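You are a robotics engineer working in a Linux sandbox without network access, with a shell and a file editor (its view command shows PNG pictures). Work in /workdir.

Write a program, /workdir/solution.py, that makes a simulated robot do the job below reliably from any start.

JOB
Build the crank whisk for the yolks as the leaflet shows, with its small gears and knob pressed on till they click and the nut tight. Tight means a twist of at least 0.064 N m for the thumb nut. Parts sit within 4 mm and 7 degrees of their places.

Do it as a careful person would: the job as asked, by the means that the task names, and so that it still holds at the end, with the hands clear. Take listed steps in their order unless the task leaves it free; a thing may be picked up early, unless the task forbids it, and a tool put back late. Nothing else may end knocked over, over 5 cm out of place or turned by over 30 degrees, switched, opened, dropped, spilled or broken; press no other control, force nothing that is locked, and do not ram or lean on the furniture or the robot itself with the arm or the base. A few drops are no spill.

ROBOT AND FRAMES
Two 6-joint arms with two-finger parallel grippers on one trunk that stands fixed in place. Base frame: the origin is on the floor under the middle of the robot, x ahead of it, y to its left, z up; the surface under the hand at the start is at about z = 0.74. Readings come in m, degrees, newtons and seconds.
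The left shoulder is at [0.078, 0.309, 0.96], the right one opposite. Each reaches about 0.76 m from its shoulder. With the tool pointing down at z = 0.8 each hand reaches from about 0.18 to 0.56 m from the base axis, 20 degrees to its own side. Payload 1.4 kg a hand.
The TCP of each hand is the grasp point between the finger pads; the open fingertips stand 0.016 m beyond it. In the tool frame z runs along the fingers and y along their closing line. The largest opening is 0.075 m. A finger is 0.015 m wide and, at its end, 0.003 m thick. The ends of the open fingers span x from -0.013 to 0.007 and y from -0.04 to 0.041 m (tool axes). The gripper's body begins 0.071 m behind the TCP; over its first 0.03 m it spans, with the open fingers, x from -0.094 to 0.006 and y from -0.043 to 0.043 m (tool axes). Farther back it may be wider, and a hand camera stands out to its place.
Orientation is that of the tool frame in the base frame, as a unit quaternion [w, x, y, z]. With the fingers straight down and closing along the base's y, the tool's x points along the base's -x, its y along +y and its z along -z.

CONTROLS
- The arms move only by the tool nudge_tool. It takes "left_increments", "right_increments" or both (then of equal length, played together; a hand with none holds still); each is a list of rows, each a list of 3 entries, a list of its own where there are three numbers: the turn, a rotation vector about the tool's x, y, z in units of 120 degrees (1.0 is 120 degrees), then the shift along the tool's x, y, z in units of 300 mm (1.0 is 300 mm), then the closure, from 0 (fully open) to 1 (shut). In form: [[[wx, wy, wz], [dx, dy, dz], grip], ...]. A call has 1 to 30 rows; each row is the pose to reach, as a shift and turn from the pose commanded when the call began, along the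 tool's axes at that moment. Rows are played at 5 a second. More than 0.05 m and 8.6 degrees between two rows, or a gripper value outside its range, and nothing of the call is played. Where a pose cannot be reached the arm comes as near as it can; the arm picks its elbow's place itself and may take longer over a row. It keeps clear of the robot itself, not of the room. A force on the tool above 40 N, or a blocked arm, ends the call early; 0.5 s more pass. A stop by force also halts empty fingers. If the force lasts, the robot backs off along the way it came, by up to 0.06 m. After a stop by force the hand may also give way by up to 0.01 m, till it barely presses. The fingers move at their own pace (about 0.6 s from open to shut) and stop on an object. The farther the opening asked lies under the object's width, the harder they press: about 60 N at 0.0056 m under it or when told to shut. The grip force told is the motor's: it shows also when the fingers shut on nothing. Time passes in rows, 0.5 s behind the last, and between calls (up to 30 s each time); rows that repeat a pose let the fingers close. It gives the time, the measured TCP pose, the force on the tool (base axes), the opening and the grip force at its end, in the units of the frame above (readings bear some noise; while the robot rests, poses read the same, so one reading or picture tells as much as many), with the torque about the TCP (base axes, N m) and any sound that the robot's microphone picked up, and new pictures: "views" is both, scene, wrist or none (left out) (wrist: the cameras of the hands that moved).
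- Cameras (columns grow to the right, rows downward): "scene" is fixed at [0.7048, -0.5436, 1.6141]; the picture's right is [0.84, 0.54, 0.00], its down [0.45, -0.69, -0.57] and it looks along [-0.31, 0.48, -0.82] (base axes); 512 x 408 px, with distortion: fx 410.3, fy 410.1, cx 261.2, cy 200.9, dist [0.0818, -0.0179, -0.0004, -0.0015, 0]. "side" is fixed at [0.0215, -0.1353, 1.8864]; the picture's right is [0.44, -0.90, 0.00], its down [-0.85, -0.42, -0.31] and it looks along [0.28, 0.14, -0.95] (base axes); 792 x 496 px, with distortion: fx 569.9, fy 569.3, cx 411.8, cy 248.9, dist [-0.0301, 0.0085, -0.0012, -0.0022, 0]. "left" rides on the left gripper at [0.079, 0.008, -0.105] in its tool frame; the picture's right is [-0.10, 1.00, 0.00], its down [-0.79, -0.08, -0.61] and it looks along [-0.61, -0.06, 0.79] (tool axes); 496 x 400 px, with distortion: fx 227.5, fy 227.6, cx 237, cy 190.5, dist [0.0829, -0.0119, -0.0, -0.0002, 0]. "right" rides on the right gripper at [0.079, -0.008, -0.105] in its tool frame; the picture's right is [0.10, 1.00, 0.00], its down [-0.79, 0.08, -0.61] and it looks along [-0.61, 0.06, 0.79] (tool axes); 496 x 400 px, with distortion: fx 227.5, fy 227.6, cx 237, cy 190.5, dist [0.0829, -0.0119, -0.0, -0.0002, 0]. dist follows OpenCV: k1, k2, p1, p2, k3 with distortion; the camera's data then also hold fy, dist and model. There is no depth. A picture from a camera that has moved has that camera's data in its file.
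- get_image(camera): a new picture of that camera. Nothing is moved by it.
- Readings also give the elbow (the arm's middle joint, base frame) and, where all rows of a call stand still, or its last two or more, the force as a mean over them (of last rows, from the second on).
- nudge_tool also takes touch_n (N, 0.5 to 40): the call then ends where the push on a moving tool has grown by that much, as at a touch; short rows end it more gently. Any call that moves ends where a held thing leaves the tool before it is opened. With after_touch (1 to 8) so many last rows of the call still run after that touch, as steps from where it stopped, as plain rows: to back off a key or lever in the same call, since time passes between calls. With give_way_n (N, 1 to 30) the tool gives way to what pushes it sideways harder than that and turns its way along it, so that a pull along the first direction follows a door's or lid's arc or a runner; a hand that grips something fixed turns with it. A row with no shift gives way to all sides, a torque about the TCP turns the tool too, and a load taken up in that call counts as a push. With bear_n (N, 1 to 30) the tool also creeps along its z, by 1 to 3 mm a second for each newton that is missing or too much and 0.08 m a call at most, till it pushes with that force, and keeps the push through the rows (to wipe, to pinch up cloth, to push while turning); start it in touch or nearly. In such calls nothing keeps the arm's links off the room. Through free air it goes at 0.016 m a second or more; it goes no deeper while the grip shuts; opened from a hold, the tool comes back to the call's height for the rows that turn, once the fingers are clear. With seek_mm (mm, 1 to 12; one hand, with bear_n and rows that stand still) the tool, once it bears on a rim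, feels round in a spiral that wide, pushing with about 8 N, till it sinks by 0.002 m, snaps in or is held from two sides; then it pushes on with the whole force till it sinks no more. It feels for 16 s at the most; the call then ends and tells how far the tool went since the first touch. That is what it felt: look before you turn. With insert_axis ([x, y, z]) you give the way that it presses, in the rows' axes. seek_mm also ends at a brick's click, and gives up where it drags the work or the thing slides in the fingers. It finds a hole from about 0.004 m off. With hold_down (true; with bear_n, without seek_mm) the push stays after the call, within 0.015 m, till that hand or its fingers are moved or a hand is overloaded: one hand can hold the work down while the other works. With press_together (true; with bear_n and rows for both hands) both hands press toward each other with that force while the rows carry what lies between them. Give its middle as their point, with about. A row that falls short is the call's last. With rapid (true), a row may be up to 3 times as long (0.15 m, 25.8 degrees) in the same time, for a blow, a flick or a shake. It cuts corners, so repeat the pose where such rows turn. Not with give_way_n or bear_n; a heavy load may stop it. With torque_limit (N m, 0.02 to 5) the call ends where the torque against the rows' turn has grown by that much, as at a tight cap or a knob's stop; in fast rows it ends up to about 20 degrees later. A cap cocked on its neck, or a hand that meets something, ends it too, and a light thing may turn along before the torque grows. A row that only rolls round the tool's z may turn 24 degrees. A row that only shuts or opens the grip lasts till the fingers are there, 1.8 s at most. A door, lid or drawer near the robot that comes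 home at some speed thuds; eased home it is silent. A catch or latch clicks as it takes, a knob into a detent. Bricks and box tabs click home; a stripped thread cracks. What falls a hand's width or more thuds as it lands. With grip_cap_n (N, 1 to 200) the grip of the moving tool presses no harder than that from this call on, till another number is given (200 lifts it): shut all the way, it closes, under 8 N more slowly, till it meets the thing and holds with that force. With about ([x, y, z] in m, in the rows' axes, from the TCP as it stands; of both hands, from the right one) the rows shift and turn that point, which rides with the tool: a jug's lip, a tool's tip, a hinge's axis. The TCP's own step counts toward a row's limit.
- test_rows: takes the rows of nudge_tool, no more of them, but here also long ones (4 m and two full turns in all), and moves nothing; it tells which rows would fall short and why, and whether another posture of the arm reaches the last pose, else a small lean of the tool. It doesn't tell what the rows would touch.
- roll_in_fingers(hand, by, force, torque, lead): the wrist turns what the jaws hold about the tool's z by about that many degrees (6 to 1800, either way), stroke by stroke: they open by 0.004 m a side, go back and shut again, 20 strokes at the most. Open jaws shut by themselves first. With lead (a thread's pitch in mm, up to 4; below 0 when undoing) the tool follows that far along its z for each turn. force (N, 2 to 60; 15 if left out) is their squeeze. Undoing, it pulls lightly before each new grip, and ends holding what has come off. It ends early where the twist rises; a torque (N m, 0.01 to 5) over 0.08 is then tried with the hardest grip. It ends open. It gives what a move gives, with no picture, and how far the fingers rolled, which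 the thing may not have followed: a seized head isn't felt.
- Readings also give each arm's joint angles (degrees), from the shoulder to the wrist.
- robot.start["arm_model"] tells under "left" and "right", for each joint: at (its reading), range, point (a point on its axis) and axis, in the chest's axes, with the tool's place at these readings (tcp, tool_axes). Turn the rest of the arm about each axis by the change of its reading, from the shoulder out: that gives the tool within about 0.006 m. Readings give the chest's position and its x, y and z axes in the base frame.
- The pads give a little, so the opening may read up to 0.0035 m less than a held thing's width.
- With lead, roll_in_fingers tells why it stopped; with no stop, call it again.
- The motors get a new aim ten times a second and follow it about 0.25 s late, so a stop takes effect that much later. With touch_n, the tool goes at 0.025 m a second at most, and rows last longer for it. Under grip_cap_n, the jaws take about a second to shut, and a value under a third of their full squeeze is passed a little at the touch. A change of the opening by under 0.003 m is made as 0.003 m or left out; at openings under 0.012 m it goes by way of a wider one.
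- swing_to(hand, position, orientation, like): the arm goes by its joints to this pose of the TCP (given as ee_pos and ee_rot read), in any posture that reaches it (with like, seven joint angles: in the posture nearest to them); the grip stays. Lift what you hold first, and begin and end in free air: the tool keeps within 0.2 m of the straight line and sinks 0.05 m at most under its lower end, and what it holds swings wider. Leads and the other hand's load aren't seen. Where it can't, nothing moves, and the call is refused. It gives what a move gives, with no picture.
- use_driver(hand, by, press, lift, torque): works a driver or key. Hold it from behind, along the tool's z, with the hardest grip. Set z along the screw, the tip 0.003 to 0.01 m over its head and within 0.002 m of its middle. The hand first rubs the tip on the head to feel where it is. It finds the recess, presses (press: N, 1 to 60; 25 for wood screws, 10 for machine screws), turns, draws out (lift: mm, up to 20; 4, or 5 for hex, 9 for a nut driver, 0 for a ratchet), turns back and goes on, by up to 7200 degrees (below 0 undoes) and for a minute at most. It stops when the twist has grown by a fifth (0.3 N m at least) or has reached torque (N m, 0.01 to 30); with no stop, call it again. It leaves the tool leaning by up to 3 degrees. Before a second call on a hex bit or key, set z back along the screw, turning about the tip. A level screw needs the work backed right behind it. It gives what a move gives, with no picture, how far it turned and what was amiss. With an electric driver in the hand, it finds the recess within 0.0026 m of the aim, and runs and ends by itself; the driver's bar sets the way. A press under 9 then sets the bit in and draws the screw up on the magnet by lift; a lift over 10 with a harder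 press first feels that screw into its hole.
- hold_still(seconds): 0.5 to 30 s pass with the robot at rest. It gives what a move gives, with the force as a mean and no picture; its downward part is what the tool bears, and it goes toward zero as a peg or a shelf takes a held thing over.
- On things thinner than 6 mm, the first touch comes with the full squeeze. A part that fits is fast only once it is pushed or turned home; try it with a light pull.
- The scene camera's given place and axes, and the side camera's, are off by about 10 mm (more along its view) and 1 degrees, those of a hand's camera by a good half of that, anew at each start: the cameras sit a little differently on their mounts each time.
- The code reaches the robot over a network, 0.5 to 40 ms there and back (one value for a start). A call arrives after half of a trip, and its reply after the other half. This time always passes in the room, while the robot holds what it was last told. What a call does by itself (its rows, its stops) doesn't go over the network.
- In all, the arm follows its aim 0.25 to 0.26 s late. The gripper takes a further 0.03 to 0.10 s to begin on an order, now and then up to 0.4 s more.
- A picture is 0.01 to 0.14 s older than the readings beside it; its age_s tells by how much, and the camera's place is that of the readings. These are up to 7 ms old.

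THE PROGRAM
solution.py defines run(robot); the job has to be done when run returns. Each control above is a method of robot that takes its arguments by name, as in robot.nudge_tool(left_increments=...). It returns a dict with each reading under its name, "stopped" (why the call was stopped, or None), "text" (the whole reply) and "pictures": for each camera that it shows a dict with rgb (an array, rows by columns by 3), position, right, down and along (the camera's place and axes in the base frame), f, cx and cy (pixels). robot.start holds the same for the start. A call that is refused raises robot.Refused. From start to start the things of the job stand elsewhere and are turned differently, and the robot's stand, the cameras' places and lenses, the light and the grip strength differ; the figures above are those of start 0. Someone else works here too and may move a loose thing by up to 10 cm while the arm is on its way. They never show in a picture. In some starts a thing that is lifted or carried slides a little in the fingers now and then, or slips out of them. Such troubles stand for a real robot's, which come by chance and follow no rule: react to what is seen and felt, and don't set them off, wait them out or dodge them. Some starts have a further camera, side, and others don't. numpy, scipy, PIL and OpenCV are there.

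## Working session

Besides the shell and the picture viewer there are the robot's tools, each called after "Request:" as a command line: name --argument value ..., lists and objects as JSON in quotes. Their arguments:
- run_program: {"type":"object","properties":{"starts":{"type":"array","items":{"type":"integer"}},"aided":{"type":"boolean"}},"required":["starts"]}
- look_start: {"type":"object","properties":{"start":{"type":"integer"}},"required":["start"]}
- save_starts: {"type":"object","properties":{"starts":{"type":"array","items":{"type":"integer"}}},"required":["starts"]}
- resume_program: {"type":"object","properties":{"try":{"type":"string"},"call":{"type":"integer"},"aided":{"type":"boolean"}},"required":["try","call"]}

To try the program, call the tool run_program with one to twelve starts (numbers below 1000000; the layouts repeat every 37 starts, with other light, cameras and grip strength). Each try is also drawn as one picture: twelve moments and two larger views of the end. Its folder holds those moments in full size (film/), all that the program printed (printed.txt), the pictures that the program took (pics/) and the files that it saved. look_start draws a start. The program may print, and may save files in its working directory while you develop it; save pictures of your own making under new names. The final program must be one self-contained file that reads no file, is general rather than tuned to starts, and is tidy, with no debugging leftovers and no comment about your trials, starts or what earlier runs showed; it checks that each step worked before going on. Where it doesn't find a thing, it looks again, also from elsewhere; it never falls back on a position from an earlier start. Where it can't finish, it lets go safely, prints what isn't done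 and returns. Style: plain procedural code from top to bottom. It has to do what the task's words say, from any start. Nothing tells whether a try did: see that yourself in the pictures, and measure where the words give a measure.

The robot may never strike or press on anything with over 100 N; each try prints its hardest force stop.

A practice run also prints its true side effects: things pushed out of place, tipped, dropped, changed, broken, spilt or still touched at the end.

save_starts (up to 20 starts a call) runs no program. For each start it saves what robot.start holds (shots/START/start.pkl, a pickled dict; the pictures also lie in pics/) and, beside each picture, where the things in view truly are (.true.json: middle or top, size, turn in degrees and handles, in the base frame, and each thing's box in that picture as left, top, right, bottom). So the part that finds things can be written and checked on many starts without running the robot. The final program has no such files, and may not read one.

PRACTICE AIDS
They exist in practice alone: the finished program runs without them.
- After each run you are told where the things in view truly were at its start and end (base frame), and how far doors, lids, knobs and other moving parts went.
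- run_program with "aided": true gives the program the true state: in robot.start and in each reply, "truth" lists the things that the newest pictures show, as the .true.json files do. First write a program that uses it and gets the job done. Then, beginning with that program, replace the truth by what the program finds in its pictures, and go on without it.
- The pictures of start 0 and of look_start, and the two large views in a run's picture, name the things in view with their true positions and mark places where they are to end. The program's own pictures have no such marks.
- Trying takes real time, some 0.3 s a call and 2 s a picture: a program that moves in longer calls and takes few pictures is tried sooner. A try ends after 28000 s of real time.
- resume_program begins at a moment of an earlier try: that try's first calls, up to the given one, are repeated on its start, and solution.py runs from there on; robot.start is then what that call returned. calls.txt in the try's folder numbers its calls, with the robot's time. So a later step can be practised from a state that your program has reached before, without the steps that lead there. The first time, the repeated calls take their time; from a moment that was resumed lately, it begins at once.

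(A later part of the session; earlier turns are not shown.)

```bash
cd /workdir && cat src/zdev.py | head -150
```

```text
# ---- dev helpers
import pickle, time, json, os, glob, traceback
np.set_printoptions(precision=2, suppress=True, linewidth=200, legacy='1.25')
DEV = dict(calls=0, n=0, t0=time.time())
STD = ['time_s', 'chest position', 'chest axes'] + [h + '_' + k for h in SIDE for k in ('ee_pos', 'ee_rot', 'force', 'wrist_torque', 'finger_gap', 'finger_force', 'joint angles', 'elbow', 'mean force')]
class Counted:
    def __init__(s, r): s.r = r; s.start = r.start; s.Refused = r.Refused
    def __getattr__(s, k):
        f = getattr(s.r, k)
        def g(**a):
            DEV['calls'] += 1; r = f(**a); DEV['time'] = r.get('time_s', 0)
            if 'truth' in r: DEV['truth'] = r['truth']
            odd = [l for l in r['text'].split('\n') if l.split(':')[0] not in STD and 'joints allow' not in l and 'stops so far' not in l]
            if odd and k not in ('get_image', 'test_rows'): note('  >', k[:5], ' | '.join(odd)[:400])
            return r
        return g
def note(*a):
    with open('log.txt', 'a') as f: print(f"[{DEV['calls']} {time.process_time():.0f}s]", *[round(float(x), 3) if isinstance(x, (float, np.floating)) else x for x in a], file=f)
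def slim(V): return [{k: x for k, x in v.items() if k not in ('features', 'matches', 'fields', 'clear')} for v in V]
def keep_survey(V, misfit):
    note('survey', len(V), misfit); tr = WORLD['robot'].start.get('truth')
    if tr is None: return
    for t in WORLD['robot'].get_image(camera='scene')['truth']:
        if not any(u['name'] == t['name'] and np.linalg.norm(np.subtract(u['centre'], t['centre'])) < .01 for u in tr): tr.append(t)
    pickle.dump((slim(V), tr, {h: (ARMS[h]['errors'], ARMS[h]['mount']) for h in SIDE}), open('survey.pkl', 'wb'))
def checkpoint(tag):
    W = {k: v for k, v in WORLD.items() if k not in ('robot', 'reply', 'trees')}
    pickle.dump((W, ARMS, DEV.get('time')), open(f"ck_{DEV['calls']}.pkl", 'wb')); note('CHECKPOINT', tag)
def restore(robot):
    """After resume_program: load the checkpoint named in /workdir/ck.txt (try call)."""
    if robot.start.get('time_s', 9) < 5: return False
    run, call = open('/workdir/ck.txt').read().split()
    W, A, T = pickle.load(open(f'/workdir/runs/{run}/ck_{call}.pkl', 'rb'))
    WORLD.update(W); ARMS.update(A); [t.setdefault('level', TABLE) for t in W['things'] if t.get('built')]; [(a.setdefault('barred', False), a.setdefault('trail', [a['q']])) for a in A.values()]; DEV['calls'] = int(call); note('restored', run, call); return True
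def virt(v, P, size, px=300, gamma=.75):
    eye = v['camera'][:3, 3]; d = unit(P - eye); r = unit(np.cross(d, UP)); dn = np.cross(d, r); a = (np.arange(px) - px / 2 + .5) * size / px
    uv = project(v, P + a[None, :, None] * r + a[:, None, None] * dn).astype(np.float32)
    im = cv2.remap(v['rgb'], uv, None, cv2.INTER_CUBIC); im = (255 * (im / 255) ** gamma).astype(np.uint8)
    def to(Q):
        X = np.asarray(Q) - eye; X = X / (X @ d)[..., None] * np.linalg.norm(P - eye); return np.stack([X @ r, X @ dn], -1) * px / size + px / 2 - .5
    return im, to
def snap(tag, views, items, centre=None, size=None):
    """Save the views, with the edges of (kind, pose) items drawn in, and the data."""
    DEV['n'] += 1; name = f"s{DEV['calls']:04d}_{tag.replace(' ', '')}"; ims = []
    centre = spot_of(*items[0]) if centre is None else centre; size = size or max(.07, 1.3 * np.ptp(SKINS[items[0][0]], axis=0).max())
    for v in views:
        im, to = virt(v, centre, size); raw = im.copy()
        for (kind, pose), col in zip(items, [(255, 0, 255), (255, 255, 0), (0, 255, 0)]):
            P, _ = part_edges(SHAPES[kind], pose, v, [(SHAPES[k], M) for k, M in items if M is not pose]); P = P[sample(v['clear'], project(v, P)) > .99]
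            for p in to(P): cv2.circle(im, tuple(int(c) for c in np.round(p * 8)), 6, col, -1, cv2.LINE_AA, 3)
        cv2.putText(im, name[1:] + ' ' + v['hand'][0], (3, 12), 0, .4, (255, 255, 0)); ims += [raw, im]
    cv2.imwrite(name + '.jpg', np.concatenate(ims, 1)[..., ::-1])
    V = [dict({k: x for k, x in v.items() if k != 'fields'}, clear=v['clear'].astype(np.uint8), rgb=cv2.imencode('.png', v['rgb'])[1]) for v in views]
    import gzip; pickle.dump((V, items, WORLD['things'], WORLD['table'], DEV.get('truth')), gzip.open(name + '.pgz', 'wb', 1))
def weigh(hand, last):
    arm = ARMS[hand]; kind = arm['held']['kind']; u = load_lead(hand, last) / HANDLING[kind]['mass'] / FRICTION
    d = (last - arm['q'] + arm['sag'] + load_lead(hand, last)) / FRICTION
    with open('mass.txt', 'a') as f: print(DEV['calls'], kind, round(u @ d / (u @ u), 3), round(1 / np.linalg.norm(u), 3), np.degrees(last - arm['q']), np.degrees(arm['sag']), file=f)
def nut_truth(always=False):
    if not (DEV.get('nut') or always): return ''
    return [(t['name'][:7], t['yaw']) for t in WORLD['robot'].get_image(camera='scene').get('truth', []) if t['name'][:7] in ('thumb n', 'crank a', 'beating', 'gear li', 'gear co')]
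def judge():
    """Truth of the finished whisk in the lid's frame."""
    tr = []
    for cam in ('scene', 'left', 'right'):
        for t in WORLD['robot'].get_image(camera=cam).get('truth', []):
            if not any(u['name'] == t['name'] and u['centre'] == t['centre'] for u in tr): tr.append(t)
    B = [t for t in tr if t['name'] == 'beating bowl']
    if not B: return
    M = inverse(frame(yaw_turn(B[0]['yaw']), np.array(B[0]['centre']) - (0, 0, .044)))
    note('JUDGE', *[(t['name'].split()[-1][:5], *(1000 * place(M, t['centre'])).round().astype(int).tolist(), int(wrap(t['yaw'] - B[0]['yaw'])), t['tilt']) for t in tr if 'board' not in t['name'] and 'leaf' not in t['name'] and t is not B[0]])
DEV['nut'] = os.path.exists('/workdir/nut.txt')
_survey = survey
def survey():
    if not restore(WORLD['robot']): _survey(); checkpoint('survey')
```

```bash
cd /workdir && ls runs | awk -F_ '{a[$1]=a[$1]" "$2} END{for(k in a) print k, a[k]}' | sort | sed 's/start//g' | tail -18; ls nut.txt 2>/dev/null; df -h /workdir | tail -1; cat B
```

```text
019  1
020  1
021  1
022  1
023  1
024  1
025  2 3 4 5 6 7
026  2 3 6 7 8 9
027  10 11 12 13 14 15 16 2 7
028  12
029  16 17 18 19 20 21 22 23 24 25
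030  17 18 19 26 27 28 29 30 31 32
031  27
032  27
033  0 1 3 33 34 35 36 4 5 6
034  34
035  34
036  34
/dev/vda        252G   12G   70G  15% /
#!/bin/bash
# B run: brief of a batch
for d in $(ls -dv /workdir/runs/$1_start*); do echo "== $(basename $d) $(tail -1 $d/log.txt | cut -d']' -f1)]"; grep -h 'TROUBLE\|CRASH\|lid twist\|cover twist\|BARRED\|RESYNC\|REACH\|leant\|find whisk\|thud\|crack' $d/log.txt | sed -E "s/'attempt', //; s/'fit_part', //; s/; the commanded pose is now the measured one//; s/ \[\('beating.*//" | cut -c1-170 | head -${N:-12}; done
```

Request:
run_program --starts '[6,34,35,45,46,47,48,50]' --aided true

```text
start 6: the program ran to its end; ended at 2743 s after 2219 calls; force stops 0; side effects: none; picture: runs/037_start6/film.png
truly, at the start (base frame, m): beating bowl middle [0.513, 0.207, 0.784], turned -86.0 degrees; wire beater middle [0.509, 0.427, 0.765], turned 178.0 degrees; wire beater middle [0.502, 0.338, 0.755], turned 86.0 degrees; gear lid middle [0.701, 0.558, 0.789], turned 12.0 degrees; drive gear middle [0.511, -0.213, 0.771], turned 70.0 degrees; gear cover middle [0.582, -0.001, 0.767], turned 167.0 degrees; crank arm middle [0.678, 0.133, 0.75], turned 132.0 degrees; small gear middle [0.429, -0.163, 0.758], turned -157.0 degrees; small gear middle [0.39, 0.031, 0.748], turned 61.0 degrees; thumb nut middle [0.601, -0.236, 0.747], turned -3.0 degrees; crank knob middle [0.683, -0.116, 0.762], turned -101.0 degrees; gear board middle [0.568, -0.05, 0.745], turned -90.0 degrees
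truly, at the end (base frame, m): beating bowl middle [0.449, 0.195, 0.784], turned -180.0 degrees; wire beater middle [0.428, 0.211, 0.796], turned 134.0 degrees; wire beater middle [0.47, 0.211, 0.796], turned 30.0 degrees; gear lid middle [0.476, 0.195, 0.857], turned 180.0 degrees; drive gear middle [0.449, 0.17, 0.859], turned 174.0 degrees; gear cover middle [0.449, 0.195, 0.85], turned 178.0 degrees; crank arm middle [0.435, 0.19, 0.878], turned 126.0 degrees; small gear middle [0.471, 0.212, 0.842], turned 153.0 degrees; small gear middle [0.428, 0.211, 0.842], turned -84.0 degrees; thumb nut middle [0.449, 0.17, 0.893], turned 35.0 degrees; crank knob middle [0.416, 0.218, 0.891], turned -93.0 degrees

start 34: the program ran to its end; ended at 2487 s after 2065 calls; force stops 0; side effects: none; picture: runs/037_start34/film.png
truly, at the start (base frame, m): beating bowl middle [0.464, 0.206, 0.784], turned -88.0 degrees; wire beater middle [0.434, 0.564, 0.763], turned -170.0 degrees; wire beater middle [0.308, 0.546, 0.755], turned 178.0 degrees; gear lid middle [0.557, 0.433, 0.789], turned 91.0 degrees; drive gear middle [0.526, -0.265, 0.772], turned 36.0 degrees; gear cover middle [0.582, 0.0, 0.766], turned -170.0 degrees; crank arm middle [0.585, 0.152, 0.75], turned 73.0 degrees; small gear middle [0.369, -0.061, 0.758], turned -81.0 degrees; small gear middle [0.275, -0.001, 0.748], turned 140.0 degrees; thumb nut middle [0.317, -0.135, 0.757], turned -174.0 degrees; crank knob middle [0.643, -0.239, 0.752], turned 40.0 degrees; gear board middle [0.47, -0.11, 0.745], turned -92.0 degrees; beater board middle [0.463, 0.432, 0.753], turned -95.0 degrees
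truly, at the end (base frame, m): beating bowl middle [0.371, 0.196, 0.784], turned -88.0 degrees; wire beater middle [0.356, 0.174, 0.796], turned 17.0 degrees; gear lid middle [0.37, 0.222, 0.857], turned -88.0 degrees; drive gear middle [0.395, 0.196, 0.859], turned 151.0 degrees; gear cover middle [0.371, 0.197, 0.85], turned -90.0 degrees; crank arm middle [0.376, 0.18, 0.878], turned -140.0 degrees; small gear middle [0.356, 0.174, 0.842], turned -46.0 degrees; small gear middle [0.354, 0.216, 0.842], turned 4.0 degrees; thumb nut middle [0.395, 0.196, 0.893], turned -122.0 degrees; crank knob middle [0.35, 0.159, 0.891], turned -100.0 degrees; beater board middle [0.463, 0.432, 0.753], turned -95.0 degrees

start 35: the program ran to its end; ended at 1913 s after 1622 calls; force stops 0; side effects: none; picture: runs/037_start35/film.png
truly, at the start (base frame, m): beating bowl middle [0.405, 0.069, 0.784], turned -97.0 degrees; wire beater middle [0.381, 0.191, 0.755], turned -89.0 degrees; wire beater middle [0.349, 0.463, 0.765], turned -49.0 degrees; gear lid middle [0.521, 0.391, 0.789], turned 97.0 degrees; drive gear middle [0.284, -0.267, 0.776], turned 135.0 degrees; gear cover middle [0.422, -0.116, 0.767], turned -75.0 degrees; crank arm middle [0.251, -0.022, 0.75], turned -33.0 degrees; small gear middle [0.417, -0.377, 0.748], turned 12.0 degrees; small gear middle [0.283, -0.132, 0.758], turned 83.0 degrees; thumb nut middle [0.533, -0.366, 0.747], turned 29.0 degrees; crank knob middle [0.36, -0.302, 0.762], turned 87.0 degrees; gear board middle [0.418, -0.2, 0.745], turned -90.0 degrees; beater board middle [0.428, 0.37, 0.753], turned -84.0 degrees; whisk leaflet middle [0.725, 0.101, 0.873], turned -91.0 degrees
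truly, at the end (base frame, m): beating bowl middle [0.365, 0.061, 0.784], turned -177.0 degrees; wire beater middle [0.384, 0.079, 0.796], turned 143.0 degrees; wire beater middle [0.343, 0.076, 0.796], turned 85.0 degrees; gear lid middle [0.391, 0.063, 0.857], turned -176.0 degrees; drive gear middle [0.365, 0.036, 0.859], turned 84.0 degrees; gear cover middle [0.363, 0.06, 0.85], turned -176.0 degrees; crank arm middle [0.349, 0.055, 0.878], turned 130.0 degrees; small gear middle [0.384, 0.079, 0.842], turned 60.0 degrees; small gear middle [0.343, 0.076, 0.842], turned 143.0 degrees; thumb nut middle [0.366, 0.036, 0.893], turned 88.0 degrees; crank knob middle [0.328, 0.081, 0.891], turned -168.0 degrees; beater board middle [0.428, 0.37, 0.753], turned -84.0 degrees; gear board middle [0.418, -0.2, 0.745], turned -90.0 degrees

start 45: the program ran to its end; ended at 2513 s after 1978 calls; force stops 0; side effects: none; picture: runs/037_start45/film.png
truly, at the start (base frame, m): beating bowl middle [0.505, 0.143, 0.784], turned -87.0 degrees; wire beater middle [0.396, 0.214, 0.755], turned 27.0 degrees; wire beater middle [0.348, 0.29, 0.755], turned -71.0 degrees; gear lid middle [0.583, 0.418, 0.789], turned 116.0 degrees; drive gear middle [0.474, -0.049, 0.776], turned -70.0 degrees; gear cover middle [0.625, -0.05, 0.767], turned -121.0 degrees; crank arm middle [0.33, 0.08, 0.75], turned -78.0 degrees; small gear middle [0.318, -0.203, 0.748], turned 41.0 degrees; small gear middle [0.507, -0.253, 0.748], turned -31.0 degrees; thumb nut middle [0.627, 0.071, 0.747], turned -91.0 degrees; crank knob middle [0.396, 0.081, 0.752], turned -165.0 degrees; gear board middle [0.518, -0.1, 0.745], turned -90.0 degrees; beater board middle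 [0.522, 0.424, 0.753], turned -87.0 degrees
truly, at the end (base frame, m): beating bowl middle [0.402, -0.333, 0.784], turned 34.0 degrees; wire beater middle [0.428, -0.335, 0.796], turned 50.0 degrees; wire beater middle [0.394, -0.358, 0.796], turned 35.0 degrees; gear lid middle [0.38, -0.348, 0.857], turned 33.0 degrees; drive gear middle [0.388, -0.313, 0.859], turned -157.0 degrees; gear cover middle [0.401, -0.335, 0.85], turned 33.0 degrees; crank arm middle [0.411, -0.322, 0.878], turned -23.0 degrees; small gear middle [0.428, -0.336, 0.842], turned -103.0 degrees; small gear middle [0.394, -0.359, 0.842], turned -70.0 degrees; thumb nut middle [0.389, -0.313, 0.893], turned -148.0 degrees; crank knob middle [0.442, -0.336, 0.891], turned 108.0 degrees; beater board middle [0.522, 0.424, 0.753], turned -87.0 degrees

start 46: the program ran to its end; ended at 2026 s after 1664 calls; force stops 0; side effects: none; picture: runs/037_start46/film.png
truly, at the start (base frame, m): beating bowl middle [0.38, 0.153, 0.784], turned -95.0 degrees; wire beater middle [0.349, 0.297, 0.756], turned 11.0 degrees; wire beater middle [0.501, 0.333, 0.765], turned 96.0 degrees; gear lid middle [0.483, 0.504, 0.789], turned -89.0 degrees; drive gear middle [0.424, -0.21, 0.776], turned -165.0 degrees; gear cover middle [0.545, -0.041, 0.765], turned -177.0 degrees; crank arm middle [0.355, -0.043, 0.76], turned -55.0 degrees; small gear middle [0.552, 0.067, 0.748], turned 129.0 degrees; small gear middle [0.225, -0.222, 0.748], turned -29.0 degrees; thumb nut middle [0.521, -0.27, 0.757], turned 136.0 degrees; crank knob middle [0.337, -0.275, 0.762], turned -168.0 degrees; gear board middle [0.413, -0.146, 0.745], turned -91.0 degrees; beater board middle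 [0.413, 0.442, 0.753], turned -101.0 degrees
truly, at the end (base frame, m): beating bowl middle [0.327, 0.106, 0.784], turned -177.0 degrees; wire beater middle [0.347, 0.122, 0.796], turned 108.0 degrees; wire beater middle [0.306, 0.122, 0.796], turned 9.0 degrees; gear lid middle [0.354, 0.106, 0.857], turned 180.0 degrees; drive gear middle [0.327, 0.081, 0.859], turned -87.0 degrees; gear cover middle [0.327, 0.105, 0.85], turned 178.0 degrees; crank arm middle [0.314, 0.102, 0.878], turned 122.0 degrees; small gear middle [0.348, 0.122, 0.842], turned 117.0 degrees; small gear middle [0.307, 0.123, 0.842], turned -1.0 degrees; thumb nut middle [0.327, 0.081, 0.893], turned -165.0 degrees; crank knob middle [0.135, 0.113, 0.058], turned -71.0 degrees; beater board middle [0.413, 0.442, 0.753], turned -101.0 degrees
Not done: the knob may not be home

start 47: the program ran to its end; ended at 1890 s after 1533 calls; force stops 0; side effects: none; picture: runs/037_start47/film.png
truly, at the start (base frame, m): beating bowl middle [0.42, 0.216, 0.784], turned -63.0 degrees; wire beater middle [0.258, 0.471, 0.755], turned -27.0 degrees; wire beater middle [0.242, 0.152, 0.755], turned -30.0 degrees; gear lid middle [0.489, 0.546, 0.789], turned -106.0 degrees; drive gear middle [0.527, -0.271, 0.772], turned 163.0 degrees; gear cover middle [0.533, -0.02, 0.767], turned -179.0 degrees; crank arm middle [0.406, -0.043, 0.76], turned 147.0 degrees; small gear middle [0.225, 0.081, 0.748], turned -176.0 degrees; small gear middle [0.275, 0.057, 0.748], turned -7.0 degrees; thumb nut middle [0.351, -0.129, 0.757], turned 92.0 degrees; crank knob middle [0.36, -0.197, 0.762], turned 24.0 degrees; gear board middle [0.439, -0.116, 0.745], turned -92.0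 degrees; beater board middle [0.433, 0.476, 0.753], turned -91.0 degrees
truly, at the end (base frame, m): beating bowl middle [0.421, 0.216, 0.784], turned -64.0 degrees; wire beater middle [0.417, 0.19, 0.796], turned 87.0 degrees; wire beater middle [0.398, 0.229, 0.796], turned 121.0 degrees; gear lid middle [0.411, 0.241, 0.857], turned -64.0 degrees; drive gear middle [0.445, 0.228, 0.859], turned -75.0 degrees; gear cover middle [0.423, 0.218, 0.85], turned -65.0 degrees; crank arm middle [0.432, 0.206, 0.878], turned -121.0 degrees; small gear middle [0.399, 0.229, 0.842], turned 55.0 degrees; small gear middle [0.418, 0.19, 0.842], turned 2.0 degrees; thumb nut middle [0.445, 0.227, 0.893], turned 138.0 degrees; crank knob middle [0.415, 0.178, 0.891], turned -150.0 degrees; beater board middle [0.433, 0.476, 0.753], turned -91.0 degrees

start 48: the program ran to its end; ended at 1895 s after 1542 calls; force stops 0; side effects: none; picture: runs/037_start48/film.png
truly, at the start (base frame, m): beating bowl middle [0.445, 0.106, 0.784], turned -88.0 degrees; wire beater middle [0.342, 0.281, 0.756], turned 109.0 degrees; wire beater middle [0.409, 0.508, 0.756], turned 26.0 degrees; gear lid middle [0.583, 0.463, 0.789], turned 157.0 degrees; drive gear middle [0.569, -0.284, 0.776], turned -157.0 degrees; gear cover middle [0.59, -0.127, 0.767], turned 90.0 degrees; crank arm middle [0.286, 0.157, 0.75], turned -149.0 degrees; small gear middle [0.301, 0.078, 0.748], turned 119.0 degrees; small gear middle [0.384, -0.224, 0.758], turned -35.0 degrees; thumb nut middle [0.309, -0.179, 0.747], turned 35.0 degrees; crank knob middle [0.446, -0.105, 0.762], turned -175.0 degrees; beater board middle [0.503, 0.377, 0.753], turned -84.0 degrees
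truly, at the end (base frame, m): beating bowl middle [0.427, 0.111, 0.784], turned 119.0 degrees; wire beater middle [0.451, 0.1, 0.796], turned 31.0 degrees; wire beater middle [0.431, 0.136, 0.796], turned 104.0 degrees; gear lid middle [0.439, 0.087, 0.857], turned 117.0 degrees; drive gear middle [0.404, 0.099, 0.859], turned -112.0 degrees; gear cover middle [0.428, 0.11, 0.85], turned 118.0 degrees; crank arm middle [0.416, 0.121, 0.878], turned 63.0 degrees; small gear middle [0.432, 0.136, 0.842], turned 125.0 degrees; small gear middle [0.451, 0.099, 0.842], turned -76.0 degrees; thumb nut middle [0.405, 0.099, 0.893], turned 24.0 degrees; crank knob middle [0.431, 0.151, 0.891], turned -153.0 degrees; beater board middle [0.503, 0.377, 0.753], turned -84.0 degrees

start 50: the program ran to its end; ended at 2027 s after 1690 calls; force stops 0; side effects: none; picture: runs/037_start50/film.png
truly, at the start (base frame, m): beating bowl middle [0.381, 0.185, 0.784], turned -84.0 degrees; wire beater middle [0.268, 0.399, 0.756], turned 53.0 degrees; wire beater middle [0.468, 0.346, 0.765], turned -172.0 degrees; gear lid middle [0.544, 0.52, 0.789], turned 97.0 degrees; drive gear middle [0.541, -0.185, 0.776], turned -113.0 degrees; gear cover middle [0.493, -0.045, 0.767], turned -90.0 degrees; crank arm middle [0.382, -0.044, 0.76], turned 107.0 degrees; small gear middle [0.342, 0.074, 0.748], turned -140.0 degrees; small gear middle [0.488, -0.272, 0.748], turned -55.0 degrees; thumb nut middle [0.44, -0.257, 0.747], turned 111.0 degrees; crank knob middle [0.313, -0.179, 0.762], turned -78.0 degrees; gear board middle [0.418, -0.1, 0.745], turned -90.0 degrees; beater board middle [0.443, 0.461, 0.753], turned -89.0 degrees
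truly, at the end (base frame, m): beating bowl middle [0.381, 0.186, 0.784], turned -85.0 degrees; wire beater middle [0.368, 0.163, 0.796], turned 5.0 degrees; gear lid middle [0.38, 0.212, 0.857], turned -85.0 degrees; drive gear middle [0.407, 0.187, 0.859], turned -97.0 degrees; gear cover middle [0.383, 0.186, 0.85], turned -86.0 degrees; crank arm middle [0.388, 0.172, 0.878], turned -143.0 degrees; small gear middle [0.364, 0.205, 0.842], turned 5.0 degrees; small gear middle [0.368, 0.163, 0.842], turned -51.0 degrees; thumb nut middle [0.407, 0.187, 0.893], turned 104.0 degrees; crank knob middle [0.361, 0.152, 0.891], turned -121.0 degrees; beater board middle [0.443, 0.461, 0.753], turned -89.0 degrees
```

```bash
cd /workdir && N=14 ./B 037; for d in runs/037_start*; do echo $d; grep -h "screwed\|nut grip\|JUDGE" $d/log.txt | cut -c1-330; done
```

```text
== 037_start6 [2219 258s]
[1816 232s] TROUBLE the nut is not tight ['screw_down']
[2194 255s] cover twist -1.566 1.357
[2211 257s] lid twist -0.632 0.869
== 037_start34 [2065 256s]
[149 16s] BARRED right [ 77.  25.  24. -59. -44.  51.] 0.008 0.124 right hand would fall short: row 8, 9, 10, 11 (row 8: the arm would meet the robot's body; short by 0.0
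[2034 253s] cover twist -1.057 1.474
[2055 256s] lid twist 0.569 0.948
== 037_start35 [1622 261s]
[1597 257s] cover twist 0.73 1.237
[1612 261s] lid twist 0.588 0.834
== 037_start45 [1978 296s]
[204 105s] TROUBLE the right arm was stopped on its way: stopped in row 8 (right hand): the held thing left the tool ['stand_bowl', 'put', 'go_to', 'travel']
[849 201s] TROUBLE the small gear is not in the fingers ['fetch', 'pick']
[984 219s] TROUBLE the drive gear is not in the fingers ['fetch', 'pick']
[1923 290s] cover twist -0.85 1.433
[1940 293s] lid twist -2.817 0.947
[1968 296s] lid twist -1.319 0.918
== 037_start46 [1664 254s]
[158 16s] BARRED right [ 80.  39.  -1. -55. -39.  66.] 0.016 0.045 right hand would fall short: row 6, 7, 8, 9, 10, 11 (row 6: the arm would meet the robot's body; short 
[1511 240s]   > nudge heard: thud, thud
[1635 251s] cover twist -1.161 1.462
[1648 254s] lid twist -2.322 0.889
== 037_start47 [1533 233s]
[1502 230s] cover twist -0.768 1.549
[1523 233s] lid twist -1.666 1.002
== 037_start48 [1542 231s]
[144 16s] BARRED right [ 74.  26.  23. -55. -42.  55.] 0.01 0.133 right hand would fall short: row 7, 8, 9, 10, 11 (row 7: the arm would meet the robot's body; short by 0
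[1515 228s] cover twist 0.795 1.523
[1532 231s] lid twist -1.551 0.95
== 037_start50 [1690 244s]
[1627 238s] cover twist -0.104 1.3
[1642 241s] lid twist 3.155 0.802
[1676 244s] lid twist 0.548 0.717
runs/037_start34
[1190 230s] nut grip [('l', 0, -30, 205, 5.46), ('l', 6, -115, 110, 4.99), ('l', 6, -210, 25, 5.04), ('l', 12, -110, 105, 4.52), ('l', 12, -25, 45, 3.41), ('l', 20, -105, 100, 3.9), ('l', 20, -35, 20, 2.6)]
[1847 233s]   screwed 3036.013 -0.1 
[2065 256s] JUDGE ('beate', -21, -16, 56, 115, 1) ('beate', 21, -16, 56, 105, 0) ('lid', -26, 0, 117, 0, 0) ('gear', 1, 24, 119, -121, 0) ('cover', -1, 0, 110, -2, 0) ('arm', 16, 4, 138, -52, 2) ('gear', 21, -16, 102, 42, 0) ('gear', -21, -16, 102, 92, 1) ('nut', 1, 24, 153, -34, 0) ('knob', 36, -22, 151, -12, 2)
runs/037_start35
[1070 241s] nut grip [('l', 0, -65, 0, 4.19), ('l', 6, -115, 110, 4.99), ('l', 6, 0, 45, 3.4), ('l', 12, -105, 105, 4.49), ('l', 20, -95, 95, 3.82), ('r', 0, -5, 60, 4.19), ('r', 6, -110, 110, 4.97), ('r', 6, -5, 35, 3.29), ('r', 12, -110, 110, 4.54), ('r', 12, -20, 20, 2.86), ('r', 20, -95, 95, 3.82)]
[1425 242s]   screwed 2161.983 0.02 
[1622 261s] JUDGE ('beate', -20, -17, 56, -40, 0) ('beate', 21, -16, 56, -98, 0) ('lid', -26, -1, 117, 1, 0) ('gear', 1, 25, 119, -99, 0) ('cover', 2, 1, 110, 1, 0) ('arm', 16, 5, 138, -53, 2) ('gear', -20, -17, 102, -123, 0) ('gear', 21, -16, 102, -40, 0) ('nut', 0, 25, 153, -95, 0) ('knob', 36, -22, 151, 9, 2)
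runs/037_start45
[1514 275s] nut grip [('r', 0, -25, 205, 5.44), ('r', 6, -115, 110, 4.99), ('r', 6, -30, 210, 5.06), ('r', 12, -110, 110, 4.54), ('r', 12, -20, 70, 3.65), ('r', 20, -105, 105, 3.92), ('r', 20, -25, 40, 2.76)]
[1765 276s]   screwed 2160.759 -0.02 
[1978 296s] JUDGE ('beate', 20, -16, 56, 16, 1) ('beate', -21, -16, 56, 1, 1) ('lid', -27, 0, 117, -1, 0) ('gear', 0, 24, 119, 169, 0) ('cover', -2, -1, 110, -1, 0) ('arm', 14, 4, 138, -57, 2) ('gear', 20, -17, 102, -137, 1) ('gear', -21, -17, 102, -104, 1) ('nut', 0, 24, 153, 178, 0) ('knob', 31, -25, 151, 74, 2)
runs/037_start46
[1143 230s] nut grip [('l', 0, -30, 200, 5.44), ('l', 6, -115, 110, 4.99), ('l', 6, -20, 80, 4.19), ('l', 12, -110, 105, 4.52), ('l', 12, -25, 40, 3.33), ('l', 20, -110, 100, 3.92), ('l', 20, -30, 20, 2.5), ('r', 12, -75, 70, 4.13), ('r', 20, -85, 75, 3.65)]
[1408 230s]   screwed 2161.737 0.07 
[1664 254s] JUDGE ('beate', -21, -15, 56, -75, 1) ('beate', 20, -17, 56, -174, 2) ('lid', -27, 1, 117, -3, 0) ('gear', 1, 25, 119, 90, 0) ('cover', 0, 1, 110, -5, 0) ('arm', 13, 3, 138, -61, 2) ('gear', -22, -15, 102, -66, 1) ('gear', 19, -18, 102, 176, 2) ('nut', 1, 25, 153, 12, 0) ('knob', 191, -17, -682, 106, 83) ('knob', 191
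runs/037_start47
[1069 216s] nut grip [('l', 0, -200, 30, 5.44), ('l', 6, -110, 115, 4.99), ('l', 6, -55, 20, 3.9), ('l', 12, -105, 110, 4.52), ('l', 12, -35, 20, 3.17), ('l', 20, -100, 105, 3.9), ('l', 20, -20, 25, 2.4)]
[1332 217s]   screwed 2167.866 0.04 
[1533 233s] JUDGE ('beate', 22, -15, 56, 151, 1) ('beate', -22, -15, 56, -175, 1) ('lid', -27, 2, 117, 0, 0) ('gear', 0, 27, 119, -11, 0) ('cover', -1, 3, 110, -1, 0) ('arm', 14, 6, 138, -57, 2) ('gear', -21, -14, 102, 119, 1) ('gear', 22, -14, 102, 66, 1) ('nut', 1, 26, 153, -158, 0) ('knob', 32, -22, 151, -86, 2)
runs/037_start48
[1090 214s] nut grip [('l', 0, -25, 205, 5.44), ('l', 6, -115, 110, 4.99), ('l', 6, -10, 45, 3.6), ('l', 12, -110, 105, 4.52), ('l', 12, -10, 35, 2.97), ('l', 20, -100, 100, 3.87), ('r', 20, -45, 30, 2.9)]
[1369 215s]   screwed 2162.587 0.04 
[1542 231s] JUDGE ('beate', -21, -16, 56, -88, 1) ('beate', 20, -16, 56, -15, 1) ('lid', -27, 1, 117, -2, 0) ('gear', 1, 26, 119, 129, 0) ('cover', -1, 0, 110, -1, 0) ('arm', 14, 5, 138, -56, 2) ('gear', 19, -16, 102, 6, 1) ('gear', -22, -15, 102, 165, 1) ('nut', 0, 25, 153, -95, 0) ('knob', 33, -23, 151, 88, 2)
runs/037_start50
[1063 222s] nut grip [('l', 0, -205, 25, 5.44), ('l', 6, -110, 115, 4.99), ('l', 6, -205, 30, 5.04), ('l', 12, -110, 110, 4.54), ('l', 12, -60, 20, 3.54), ('l', 20, -105, 105, 3.92), ('l', 20, -40, 25, 2.76)]
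[1422 223s]   screwed 2160.62 0.07 
[1690 244s] JUDGE ('beate', 22, -15, 56, 90, 1) ('beate', -20, -15, 56, -144, 0) ('lid', -26, 1, 117, 0, 0) ('gear', 1, 26, 119, -12, 0) ('cover', 0, 2, 110, -1, 0) ('arm', 15, 6, 138, -58, 2) ('gear', -20, -15, 102, 90, 0) ('gear', 22, -15, 102, 34, 1) ('nut', 1, 26, 153, -171, 0) ('knob', 32, -23, 151, -36, 2)
runs/037_start6
[1243 230s] nut grip [('l', 0, 0, 75, 4.33), ('l', 6, -115, 105, 4.97), ('l', 6, 0, 45, 3.4), ('l', 12, -110, 105, 4.52), ('l', 12, -5, 35, 2.86), ('l', 20, -95, 90, 3.8)]
[1824 233s] nut grip [('l', 0, 0, 75, 4.59), ('l', 6, -115, 105, 5.24), ('l', 6, 0, 45, 3.46), ('l', 12, -110, 105, 4.57), ('l', 12, -5, 35, 3.09), ('l', 20, -95, 90, 3.8)]
[1955 234s]   screwed 1977.821 0.02 
[2219 258s] JUDGE ('beate', 21, -16, 56, -46, 0) ('beate', -21, -16, 56, -150, 1) ('lid', -27, 0, 117, 0, 0) ('gear', 0, 25, 119, -6, 0) ('cover', 0, 0, 110, -2, 0) ('arm', 14, 5, 138, -54, 2) ('gear', -22, -17, 102, -27, 1) ('gear', 21, -16, 102, 96, 0) ('nut', 0, 25, 153, -145, 0) ('knob', 33, -23, 151, 87, 2)
```

```bash
cd /workdir && grep -n "CHECKPOINT" runs/037_start46/log.txt | tail -5; cat L
```

```text
202:[1074 220s] CHECKPOINT before nut
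211:[1107 225s] CHECKPOINT over nut
222:[1137 228s] CHECKPOINT before knob
278:[1469 238s] CHECKPOINT over knob
316:[1619 248s] CHECKPOINT before end
#!/bin/bash
# L run-glob [from-call]: show logs
for d in /workdir/runs/$1; do echo "== $(basename $d)"; awk -v n=${2:-0} '{if ($0 ~ /^\[/) {split(substr($1,2),a," "); on=(a[1]+0>=n)}; if (on) print}' $d/log.txt | sed -E 's/ +/ /g; s/\[ /[/g' | cut -c1-${W:-220}; done
```

```bash
cd /workdir && W=230 ./L 037_start46 1400 | head -70; ls runs/037_start46/*.jpg | tail -12
```

```text
== 037_start46
[1400 230s] tighten 80.808 79.477 0.145 0.161 
[1406 230s] tighten 81.408 79.629 0.215 0.161 
[1408 230s] screwed 2161.737 0.07 
[1419 232s] base lid 0.933 [0.28 0.67 -4.08] [[0.8, 0.6, -0.3], [-0.4, 0.0, 0.1]]
[1419 232s] sight nut 1.134 [-0.15 25.1 68.3 ]
[1431 233s] base lid 1.07 [0.02 0.11 -0.1 ] [[0.2, 0.0, -0.5], [-0.2, 0.1, 0.4]]
[1431 233s] base crank 1.098 [-0.43 0.07 -0.13] [[0.1, 0.2, -0.8], [0.6, -0.3, -1.0]]
[1431 234s] base crank 1.069 [0.47 0.17 0.5 ] [[-0.0, -0.1, -0.5], [0.1, 0.1, -0.4]]
[1432 234s] crank twist -0.508 [('beating', -177.0), ('gear li', 180.0), ('gear co', 178.0), ('crank a', 123.0), ('thumb n', -165.0)]
[1438 235s] inspect knob [0.91, 1.44] trust 1.436 moved [-1.22 4.26 -0.35] tilt 80.192
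[1438 236s] plan knob right direct 3.745 cost 3.745 lean 60 take 0.92 own 2.4 
[1442 236s] in sight 0.975
[1442 236s] hover knob 1.466 [-0.24 0.07 -0.1 ]
[1455 236s] gripped knob gap 23.8 48.9 off [0.55 -0.1 -1.25]
[1463 238s] base crank 0.97 [1.72 -1.97 3.9 ] [[-0.1, -0.0, -0.1], [2.0, -0.0, 0.0]]
[1463 238s] hold knob 1.2 [0.8 -0.16 -1.59 -1.33 1.16 -1.24]
[1463 238s] room [47.75 49.88] [9.08] 0.424
[1469 238s] CHECKPOINT over knob
[1475 238s] base crank 1.006 [-0.52 1.27 2.68] [[-0.4, 0.0, -0.1], [0.4, 0.3, 0.0]]
[1475 238s] hold knob 1.289 [-1.27 -0.33 1.73 -0.7 -0.3 -0.16]
[1475 238s] change [2.46 -0.33 0.22 0.31 -0.13 -1.99]
[1481 239s] base crank 1.007 [-1.83 0.07 2.22] [[0.0, -0.0, -0.1], [0.0, 0.9, 0.1]]
[1481 239s] hold knob 1.262 [-0.76 -0.28 0.21 0.6 -0.22 -1.08]
[1481 239s] change [2.44 0.01 0.59 -0.9 -0.89 -2.22]
[1485 240s] base crank 0.983 [0.33 -0.13 -0.28] [[-0.1, -0.2, 0.3], [-0.2, 0.6, -0.5]]
[1485 240s] hold knob 1.225 [-0.05 0.07 0.38 0.05 0.13 -0.08]
[1485 240s] change [-0.09 0.39 -0.18 -0.15 0.06 0.28]
[1503 240s] sink 1.0 -0.072 [-0.59 -0.99]
[1509 240s] base crank 1.125 [0.49 0.14 5.31] [[-0.8, -0.1, -0.6], [1.0, 0.1, 0.8]]
[1509 240s] hold knob 1.328 [0.44 -0.02 -0.8 -0.23 0.5 0.43]
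[1509 240s] insert error [2.26 -1.06 0.98 0. ]
[1511 240s] > nudge heard: thud, thud
[1521 241s] base crank 1.064 [0.33 0.56 -14.08] [[-0.1, -0.6, 0.7], [-0.4, 0.1, 0.3]]
[1521 241s] sight knob 0.118 [58.34 0.62 3.1 ]
[1527 242s] base crank 1.226 [-0.6 -0.33 -1.12] [[0.2, -0.1, 0.0], [-0.0, -0.2, 0.3]]
[1527 242s] sight knob 0.223 [54.67 0.4 5.86]
[1537 243s] base crank 1.251 [-0.2 0.15 0.17] [[-0.0, -0.0, 0.1], [0.1, -0.0, -0.0]]
[1537 243s] sight knob 0.151 [56.58 0.42 1.69]
[1548 243s] press 8 [-5.94 8.31 -13.05]
[1550 243s] press 13 [-9.44 14.41 -22.58]
[1562 244s] base crank 1.101 [-0.02 0.05 -0.5 ] [[-0.3, 0.3, -0.4], [-0.2, 0.1, 0.2]]
[1562 244s] sight knob 0.286 [53.09 2.07 -0.57]
[1568 244s] base crank 1.202 [-0.09 -0.06 0.31] [[0.4, -0.5, -0.0], [-0.7, 0.2, 0.4]]
[1568 244s] sight knob 0.256 [56.74 -1.89 0.93]
[1574 245s] base crank 1.188 [0.7 0.36 0.24] [[0.3, -0.0, -0.2], [-0.0, 0.0, 0.0]]
[1574 245s] sight knob 0.491 [54.45 -1.45 0.71]
[1587 245s] press 8 [-3.91 8.13 -12.43]
[1589 245s] press 13 [-7.13 14.06 -20.89]
[1601 246s] base crank 1.35 [-0.08 0.15 -0.22] [[0.1, -0.2, -0.1], [-0.5, 1.0, 0.3]]
[1601 246s] sight knob 0.205 [54.48 -0.58 1.76]
[1613 247s] base crank 1.104 [-0.75 -0.94 0.48] [[-0.1, -0.2, 0.3], [0.2, 0.1, -0.2]]
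[1613 247s] sight knob 0.358 [57.15 -3.47 -1.49]
[1619 248s] base crank 1.33 [0.41 0.14 -0.15] [[-0.0, -0.2, 0.0], [0.1, 0.0, 0.1]]
[1619 248s] sight knob -0.09 [56.43 -3.04 2.17]
[1619 248s] check knob False [2.26 -1.06 0.98 0. ]
[1619 248s] CHECKPOINT before end
[1627 249s] base lid 1.085 [0.54 -0.43 -0.27] [[0.5, 0.1, -0.5], [-0.4, 0.2, 0.8]]
[1627 249s] base crank 1.359 [-0.44 0.45 -0.19] [[-0.1, 0.3, -0.1], [0.0, -0.0, -0.1]]
[1627 250s] base crank 1.379 [-0. 0.05 -0.06] [[-0.0, 0.3, -0.1], [0.0, -0.1, -0.1]]
[1628 250s] crank twist -1.795 [('beating', -177.0), ('gear li', 180.0), ('gear co', 178.0), ('crank a', 122.0), ('thumb n', -165.0)]
[1634 251s] base lid 1.041 [-0.67 0.7 -0.13] [[0.7, -0.3, 0.3], [-0.3, 0.1, 0.5]]
[1635 251s] cover twist -1.161 1.462 [('beating', -177.0), ('gear li', 180.0), ('gear co', 178.0), ('crank a', 122.0), ('thumb n', -165.0)]
[1641 252s] base lid 1.061 [-0.16 -0.4 0.44] [[0.1, 0.5, 0.2], [0.3, -0.5, -0.1]]
[1648 254s] lid twist -2.322 0.889 [('beating', -177.0), ('gear li', 180.0), ('gear co', 178.0), ('crank a', 122.0), ('thumb n', -165.0)]
[1664 254s] JUDGE ('beate', -21, -15, 56, -75, 1) ('beate', 20, -17, 56, -174, 2) ('lid', -27, 1, 117, -3, 0) ('gear', 1, 25, 119, 90, 0) ('cover', 0, 1, 110, -5, 0) ('arm', 13, 3, 138, -61, 2) ('gear', -22, -15, 102, -66, 1) ('ge
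runs/037_start46/s1521_checkknob.jpg
runs/037_start46/s1527_checkknob.jpg
runs/037_start46/s1537_checkknob.jpg
runs/037_start46/s1562_checkknob.jpg
runs/037_start46/s1568_checkknob.jpg
runs/037_start46/s1574_checkknob.jpg
runs/037_start46/s1601_checkknob.jpg
runs/037_start46/s1613_checkknob.jpg
runs/037_start46/s1619_checkknob.jpg
runs/037_start46/s1628_cranktwist.jpg
runs/037_start46/s1635_twist.jpg
runs/037_start46/s1648_twist.jpg
```

```bash
cd /workdir && cat src/k_fit.py
```

```text
def push_lead(hand, q, point, force):
    """How far the motors must aim beyond a posture to push down at a point with some force."""
    return -force * jacobian(hand, q, point)[2] / STIFFNESS


def press(hand, poses, point, force):
    """Pass some tool poses while the push at a point of the tool goes over to a new force."""
    arm = ARMS[hand]
    postures = joints_for(hand, np.array(poses))
    aims = np.array([q + arm["sag"] + load_lead(hand, q) + push_lead(hand, q, place(pose, point), force)
                     for q, pose in zip(postures, poses)])
    ramp = np.linspace(arm["aim"], aims[0], max(3, row_count(hand, arm["aim"], aims[0], 0.012)) + 1)[1:]
    return play_rows(hand, np.r_[ramp, aims], [arm["grip"]] * (len(ramp) + len(aims)))


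def sink(hand, goal, height, rest):
    """Lower the tool in short steps from a height over a pose, till it is at rest or sticks. Returns its height."""
    target = height
    while height > rest + 0.002 and target > max(height - 0.008, rest - 0.005):
        target -= 0.004
        if move(hand, shifted(goal, UP * target), 0.002, free=False)["stopped"]:
            raise Trouble(f"the {hand} hand was stopped: {WORLD['reply']['stopped']}")
        height = tool(hand)[2, 3] - goal[2, 3]
    note("  sink", 1000 * target, 1000 * height, 1000 * (tool(hand) - goal)[:2, 3])  #dev
    return height


def insert(hand, base, seat, spread):
    """Lower the held part into its seat. Where it meets the rim, it is tried round about, spread far off;
    where it jams, it is rocked. Returns how many mm it stays too high."""
    arm, goal = ARMS[hand], seat_goal(hand, base, seat)
    spec, foot = HANDLING[arm["held"]["kind"]], arm["hold"][:3, 3]
    entry, rest = spec["entry"] / 1000, spec["rest"] / 1000
    height = sink(hand, goal, entry + 0.004, rest)
    for angle in (0, 120, 240, 60, 180, 300):
        if height < entry - 0.003:
            break
        aside = shifted(goal, yaw_turn(angle) @ (spread, 0, 0))
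        settle(hand, shifted(aside, UP * (height + 0.003)), 0.001)
        height = sink(hand, aside, height + 0.003, max(rest, entry - 0.008))
        if height < entry - 0.003:
            goal = aside
            height = sink(hand, goal, height, rest)
    for force in (3, 4, 6):
        if height > rest + 0.002:
            ring = [shifted(goal, yaw_turn(angle) @ (0.001 * force, 0, height)) for angle in range(0, 720, 60)]
            press(hand, ring + [shifted(goal, UP * height)] * 2, foot, force)
            height = sink(hand, goal, tool(hand)[2, 3] - goal[2, 3], rest)
    press(hand, [shifted(goal, UP * max(min(height, rest + 0.01), rest))], foot, 3)
    press(hand, [shifted(goal, UP * (tool(hand) - goal)[2, 3])], foot, 0.5)
    sight_seat(hand, base, 1)
    note("insert", "error", seat_error(arm["held"], base, seat))  #dev
    return seat_error(arm["held"], base, seat)[1] - spec["rest"]


def click_home(hand, point):
    """Push down ever harder at a point of the tool, till a click is heard."""
    here = tool(hand)
    if arms_apart(hand, ARMS[hand]["q"]) < 0.07:
        park(OTHER[hand])
    for force in (8, 13, 17, 21, 25, 29, 33, 36):
        if WORLD["clicked"] or press(hand, [here] * 2, point, force)["stopped"] or ARMS[hand]["barred"]:
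            break
        note("  press", force, 1000 * (tool(hand) - here)[:3, 3])  #dev
        if np.linalg.norm((tool(hand) - here)[:2, 3]) > 0.012:
            break
    press(hand, [here], point, 0)


def tip_poses(point):
    """Tool poses, more or less upright, with the tips of the shut fingers at a point."""
    turns = np.array([tool_turn(yaw, lean) for lean in (0, 10, 20, 35) for yaw in range(0, 360, 15)])
    return frame(turns, point - turns @ TIP)


def handiest(goals, *but):
    """The hand and the index of the tool pose that is best reached with shut fingers, the more upright the better."""
    costs = np.array([pose_costs(hand, goals, 0.0, 0.03, obstacles(*but)) for hand in SIDE]) + 40 * (1 + goals[:, 2, 2])
    if np.isinf(costs).all():
        raise Trouble("no finger can reach the place to push")
    hand, index = np.unravel_index(costs.argmin(), costs.shape)
    return list(SIDE)[hand], index


def tamp(thing):
    """Press a part home from above, with the tips of shut fingers."""
    goals = tip_poses(place(thing["pose"], UP * SKINS[thing["kind"]][:, 2].max()))
    hand, best = handiest(goals, thing)
    set_grip(hand, 1.0)
    go_to(hand, shifted(goals[best], UP * 0.03))
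    settle(hand, shifted(goals[best], UP * 0.005))
    lower(hand, goals[best], (0, -0.002), 0.002)
    click_home(hand, TIP)
    lift(hand, 0.04)


def twist_of(kind):
    """How many degrees the crank or the cover stands turned on the lid, or the lid on the bowl, from the way it belongs."""
    bowl, lid, crank, cover = (built(name)[0] for name in ("bowl", "lid", "crank", "cover"))
    views = close_views(lid, 45)
    if sight_base(lid, views) < 0.4:
        raise Lost("the whisk is not where it was")
    if kind == "crank":
        sight_crank(lid, views)
        note("crank twist", heading((inverse(lid["pose"]) @ crank["pose"])[:2, 0]) - CRANK_TURN, nut_truth(True))  #dev
        snap("crank twist", views, [("crank", crank["pose"]), ("lid", lid["pose"])])  #dev
        return wrap(heading((inverse(lid["pose"]) @ crank["pose"])[:2, 0]) - CRANK_TURN)
    thing, views = (cover, views) if kind == "cover" else (bowl, close_views(bowl, 15))
    covers = covers_near(thing["pose"][:3, 3], thing)
    for _ in range(2):
        thing["pose"] = track_pose(SHAPES[thing["kind"]], thing["pose"], views, [1.5, 1.5, 0.4, 0.02, 0.02, 6], covers)
    twist = heading((inverse(lid["pose"]) @ thing["pose"])[:2, 0])
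    note(kind, "twist", twist if kind == "cover" else -twist, shown(thing["kind"], thing["pose"], views, covers), nut_truth(True))  #dev
    snap("twist", views, [(thing["kind"], thing["pose"]), ("lid", lid["pose"])])  #dev
    return twist if kind == "cover" else -twist


def square(kind, levers, half_width, tolerance):
    """Push the crank, the cover or the lid back where it has crept round, with shut fingers. levers are places on it,
    just under the top of a handle of some half width."""
    bowl, thing, balls = built("bowl")[0], built(kind)[0], hand_balls(0.0)
    reach, short, meant = np.linalg.norm(levers[0][:2]), 0.0, None
    for _ in range(14):
        twist = twist_of(kind)
        if abs(twist) < tolerance:
            return
        if meant == 0:
            short, tolerance = (short + twist if short * twist >= 0 else 0.0), min(tolerance + 0.8, max(tolerance, 6))
        meant = twist - np.clip(twist, -22, 22)
        squared = thing["pose"] @ frame(yaw_turn(meant - twist))
        way = np.sign(twist) * squared[:3, :3] @ unit(np.cross(levers[0], UP))
        ends = np.concatenate([tip_poses(place(squared, lever)) for lever in levers])
        for M in ends:
            centres = place(M, balls[:, :3]) - place(M, TIP)
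            M[:3, 3] -= way * (half_width + (centres @ way + balls[:, 3])[centres[:, 2] < 0.0105].max())
        ends = ends[hand_room(ends, balls, obstacles(thing, *built("knob"))) > 0.001]
        begins = shifted(ends, -way * (0.008 + 1.05 * reach * np.radians(abs(twist - meant))))
        hand, best = handiest(begins)
        set_grip(hand, 1.0)
        go_to(hand, shifted(begins[best], UP * 0.03))
        if lower(hand, begins[best], (0.015, 0)):
            move(hand, shifted(ends[best], way * min(0.001 + reach * np.radians(abs(short)), 0.008)), 0.001, free=False)
            note("  push", hand, 1000 * (tool(hand) - ends[best])[:3, 3] @ way, short)  #dev
            move(hand, between(ends[best], begins[best], 0.5), 0.002, free=False)
            unmoved = bowl["pose"]
            move_whisk(thing, squared)
            bowl["pose"] = unmoved
        lift(hand, 0.04)
    raise Trouble(f"the {kind} stands turned")
```

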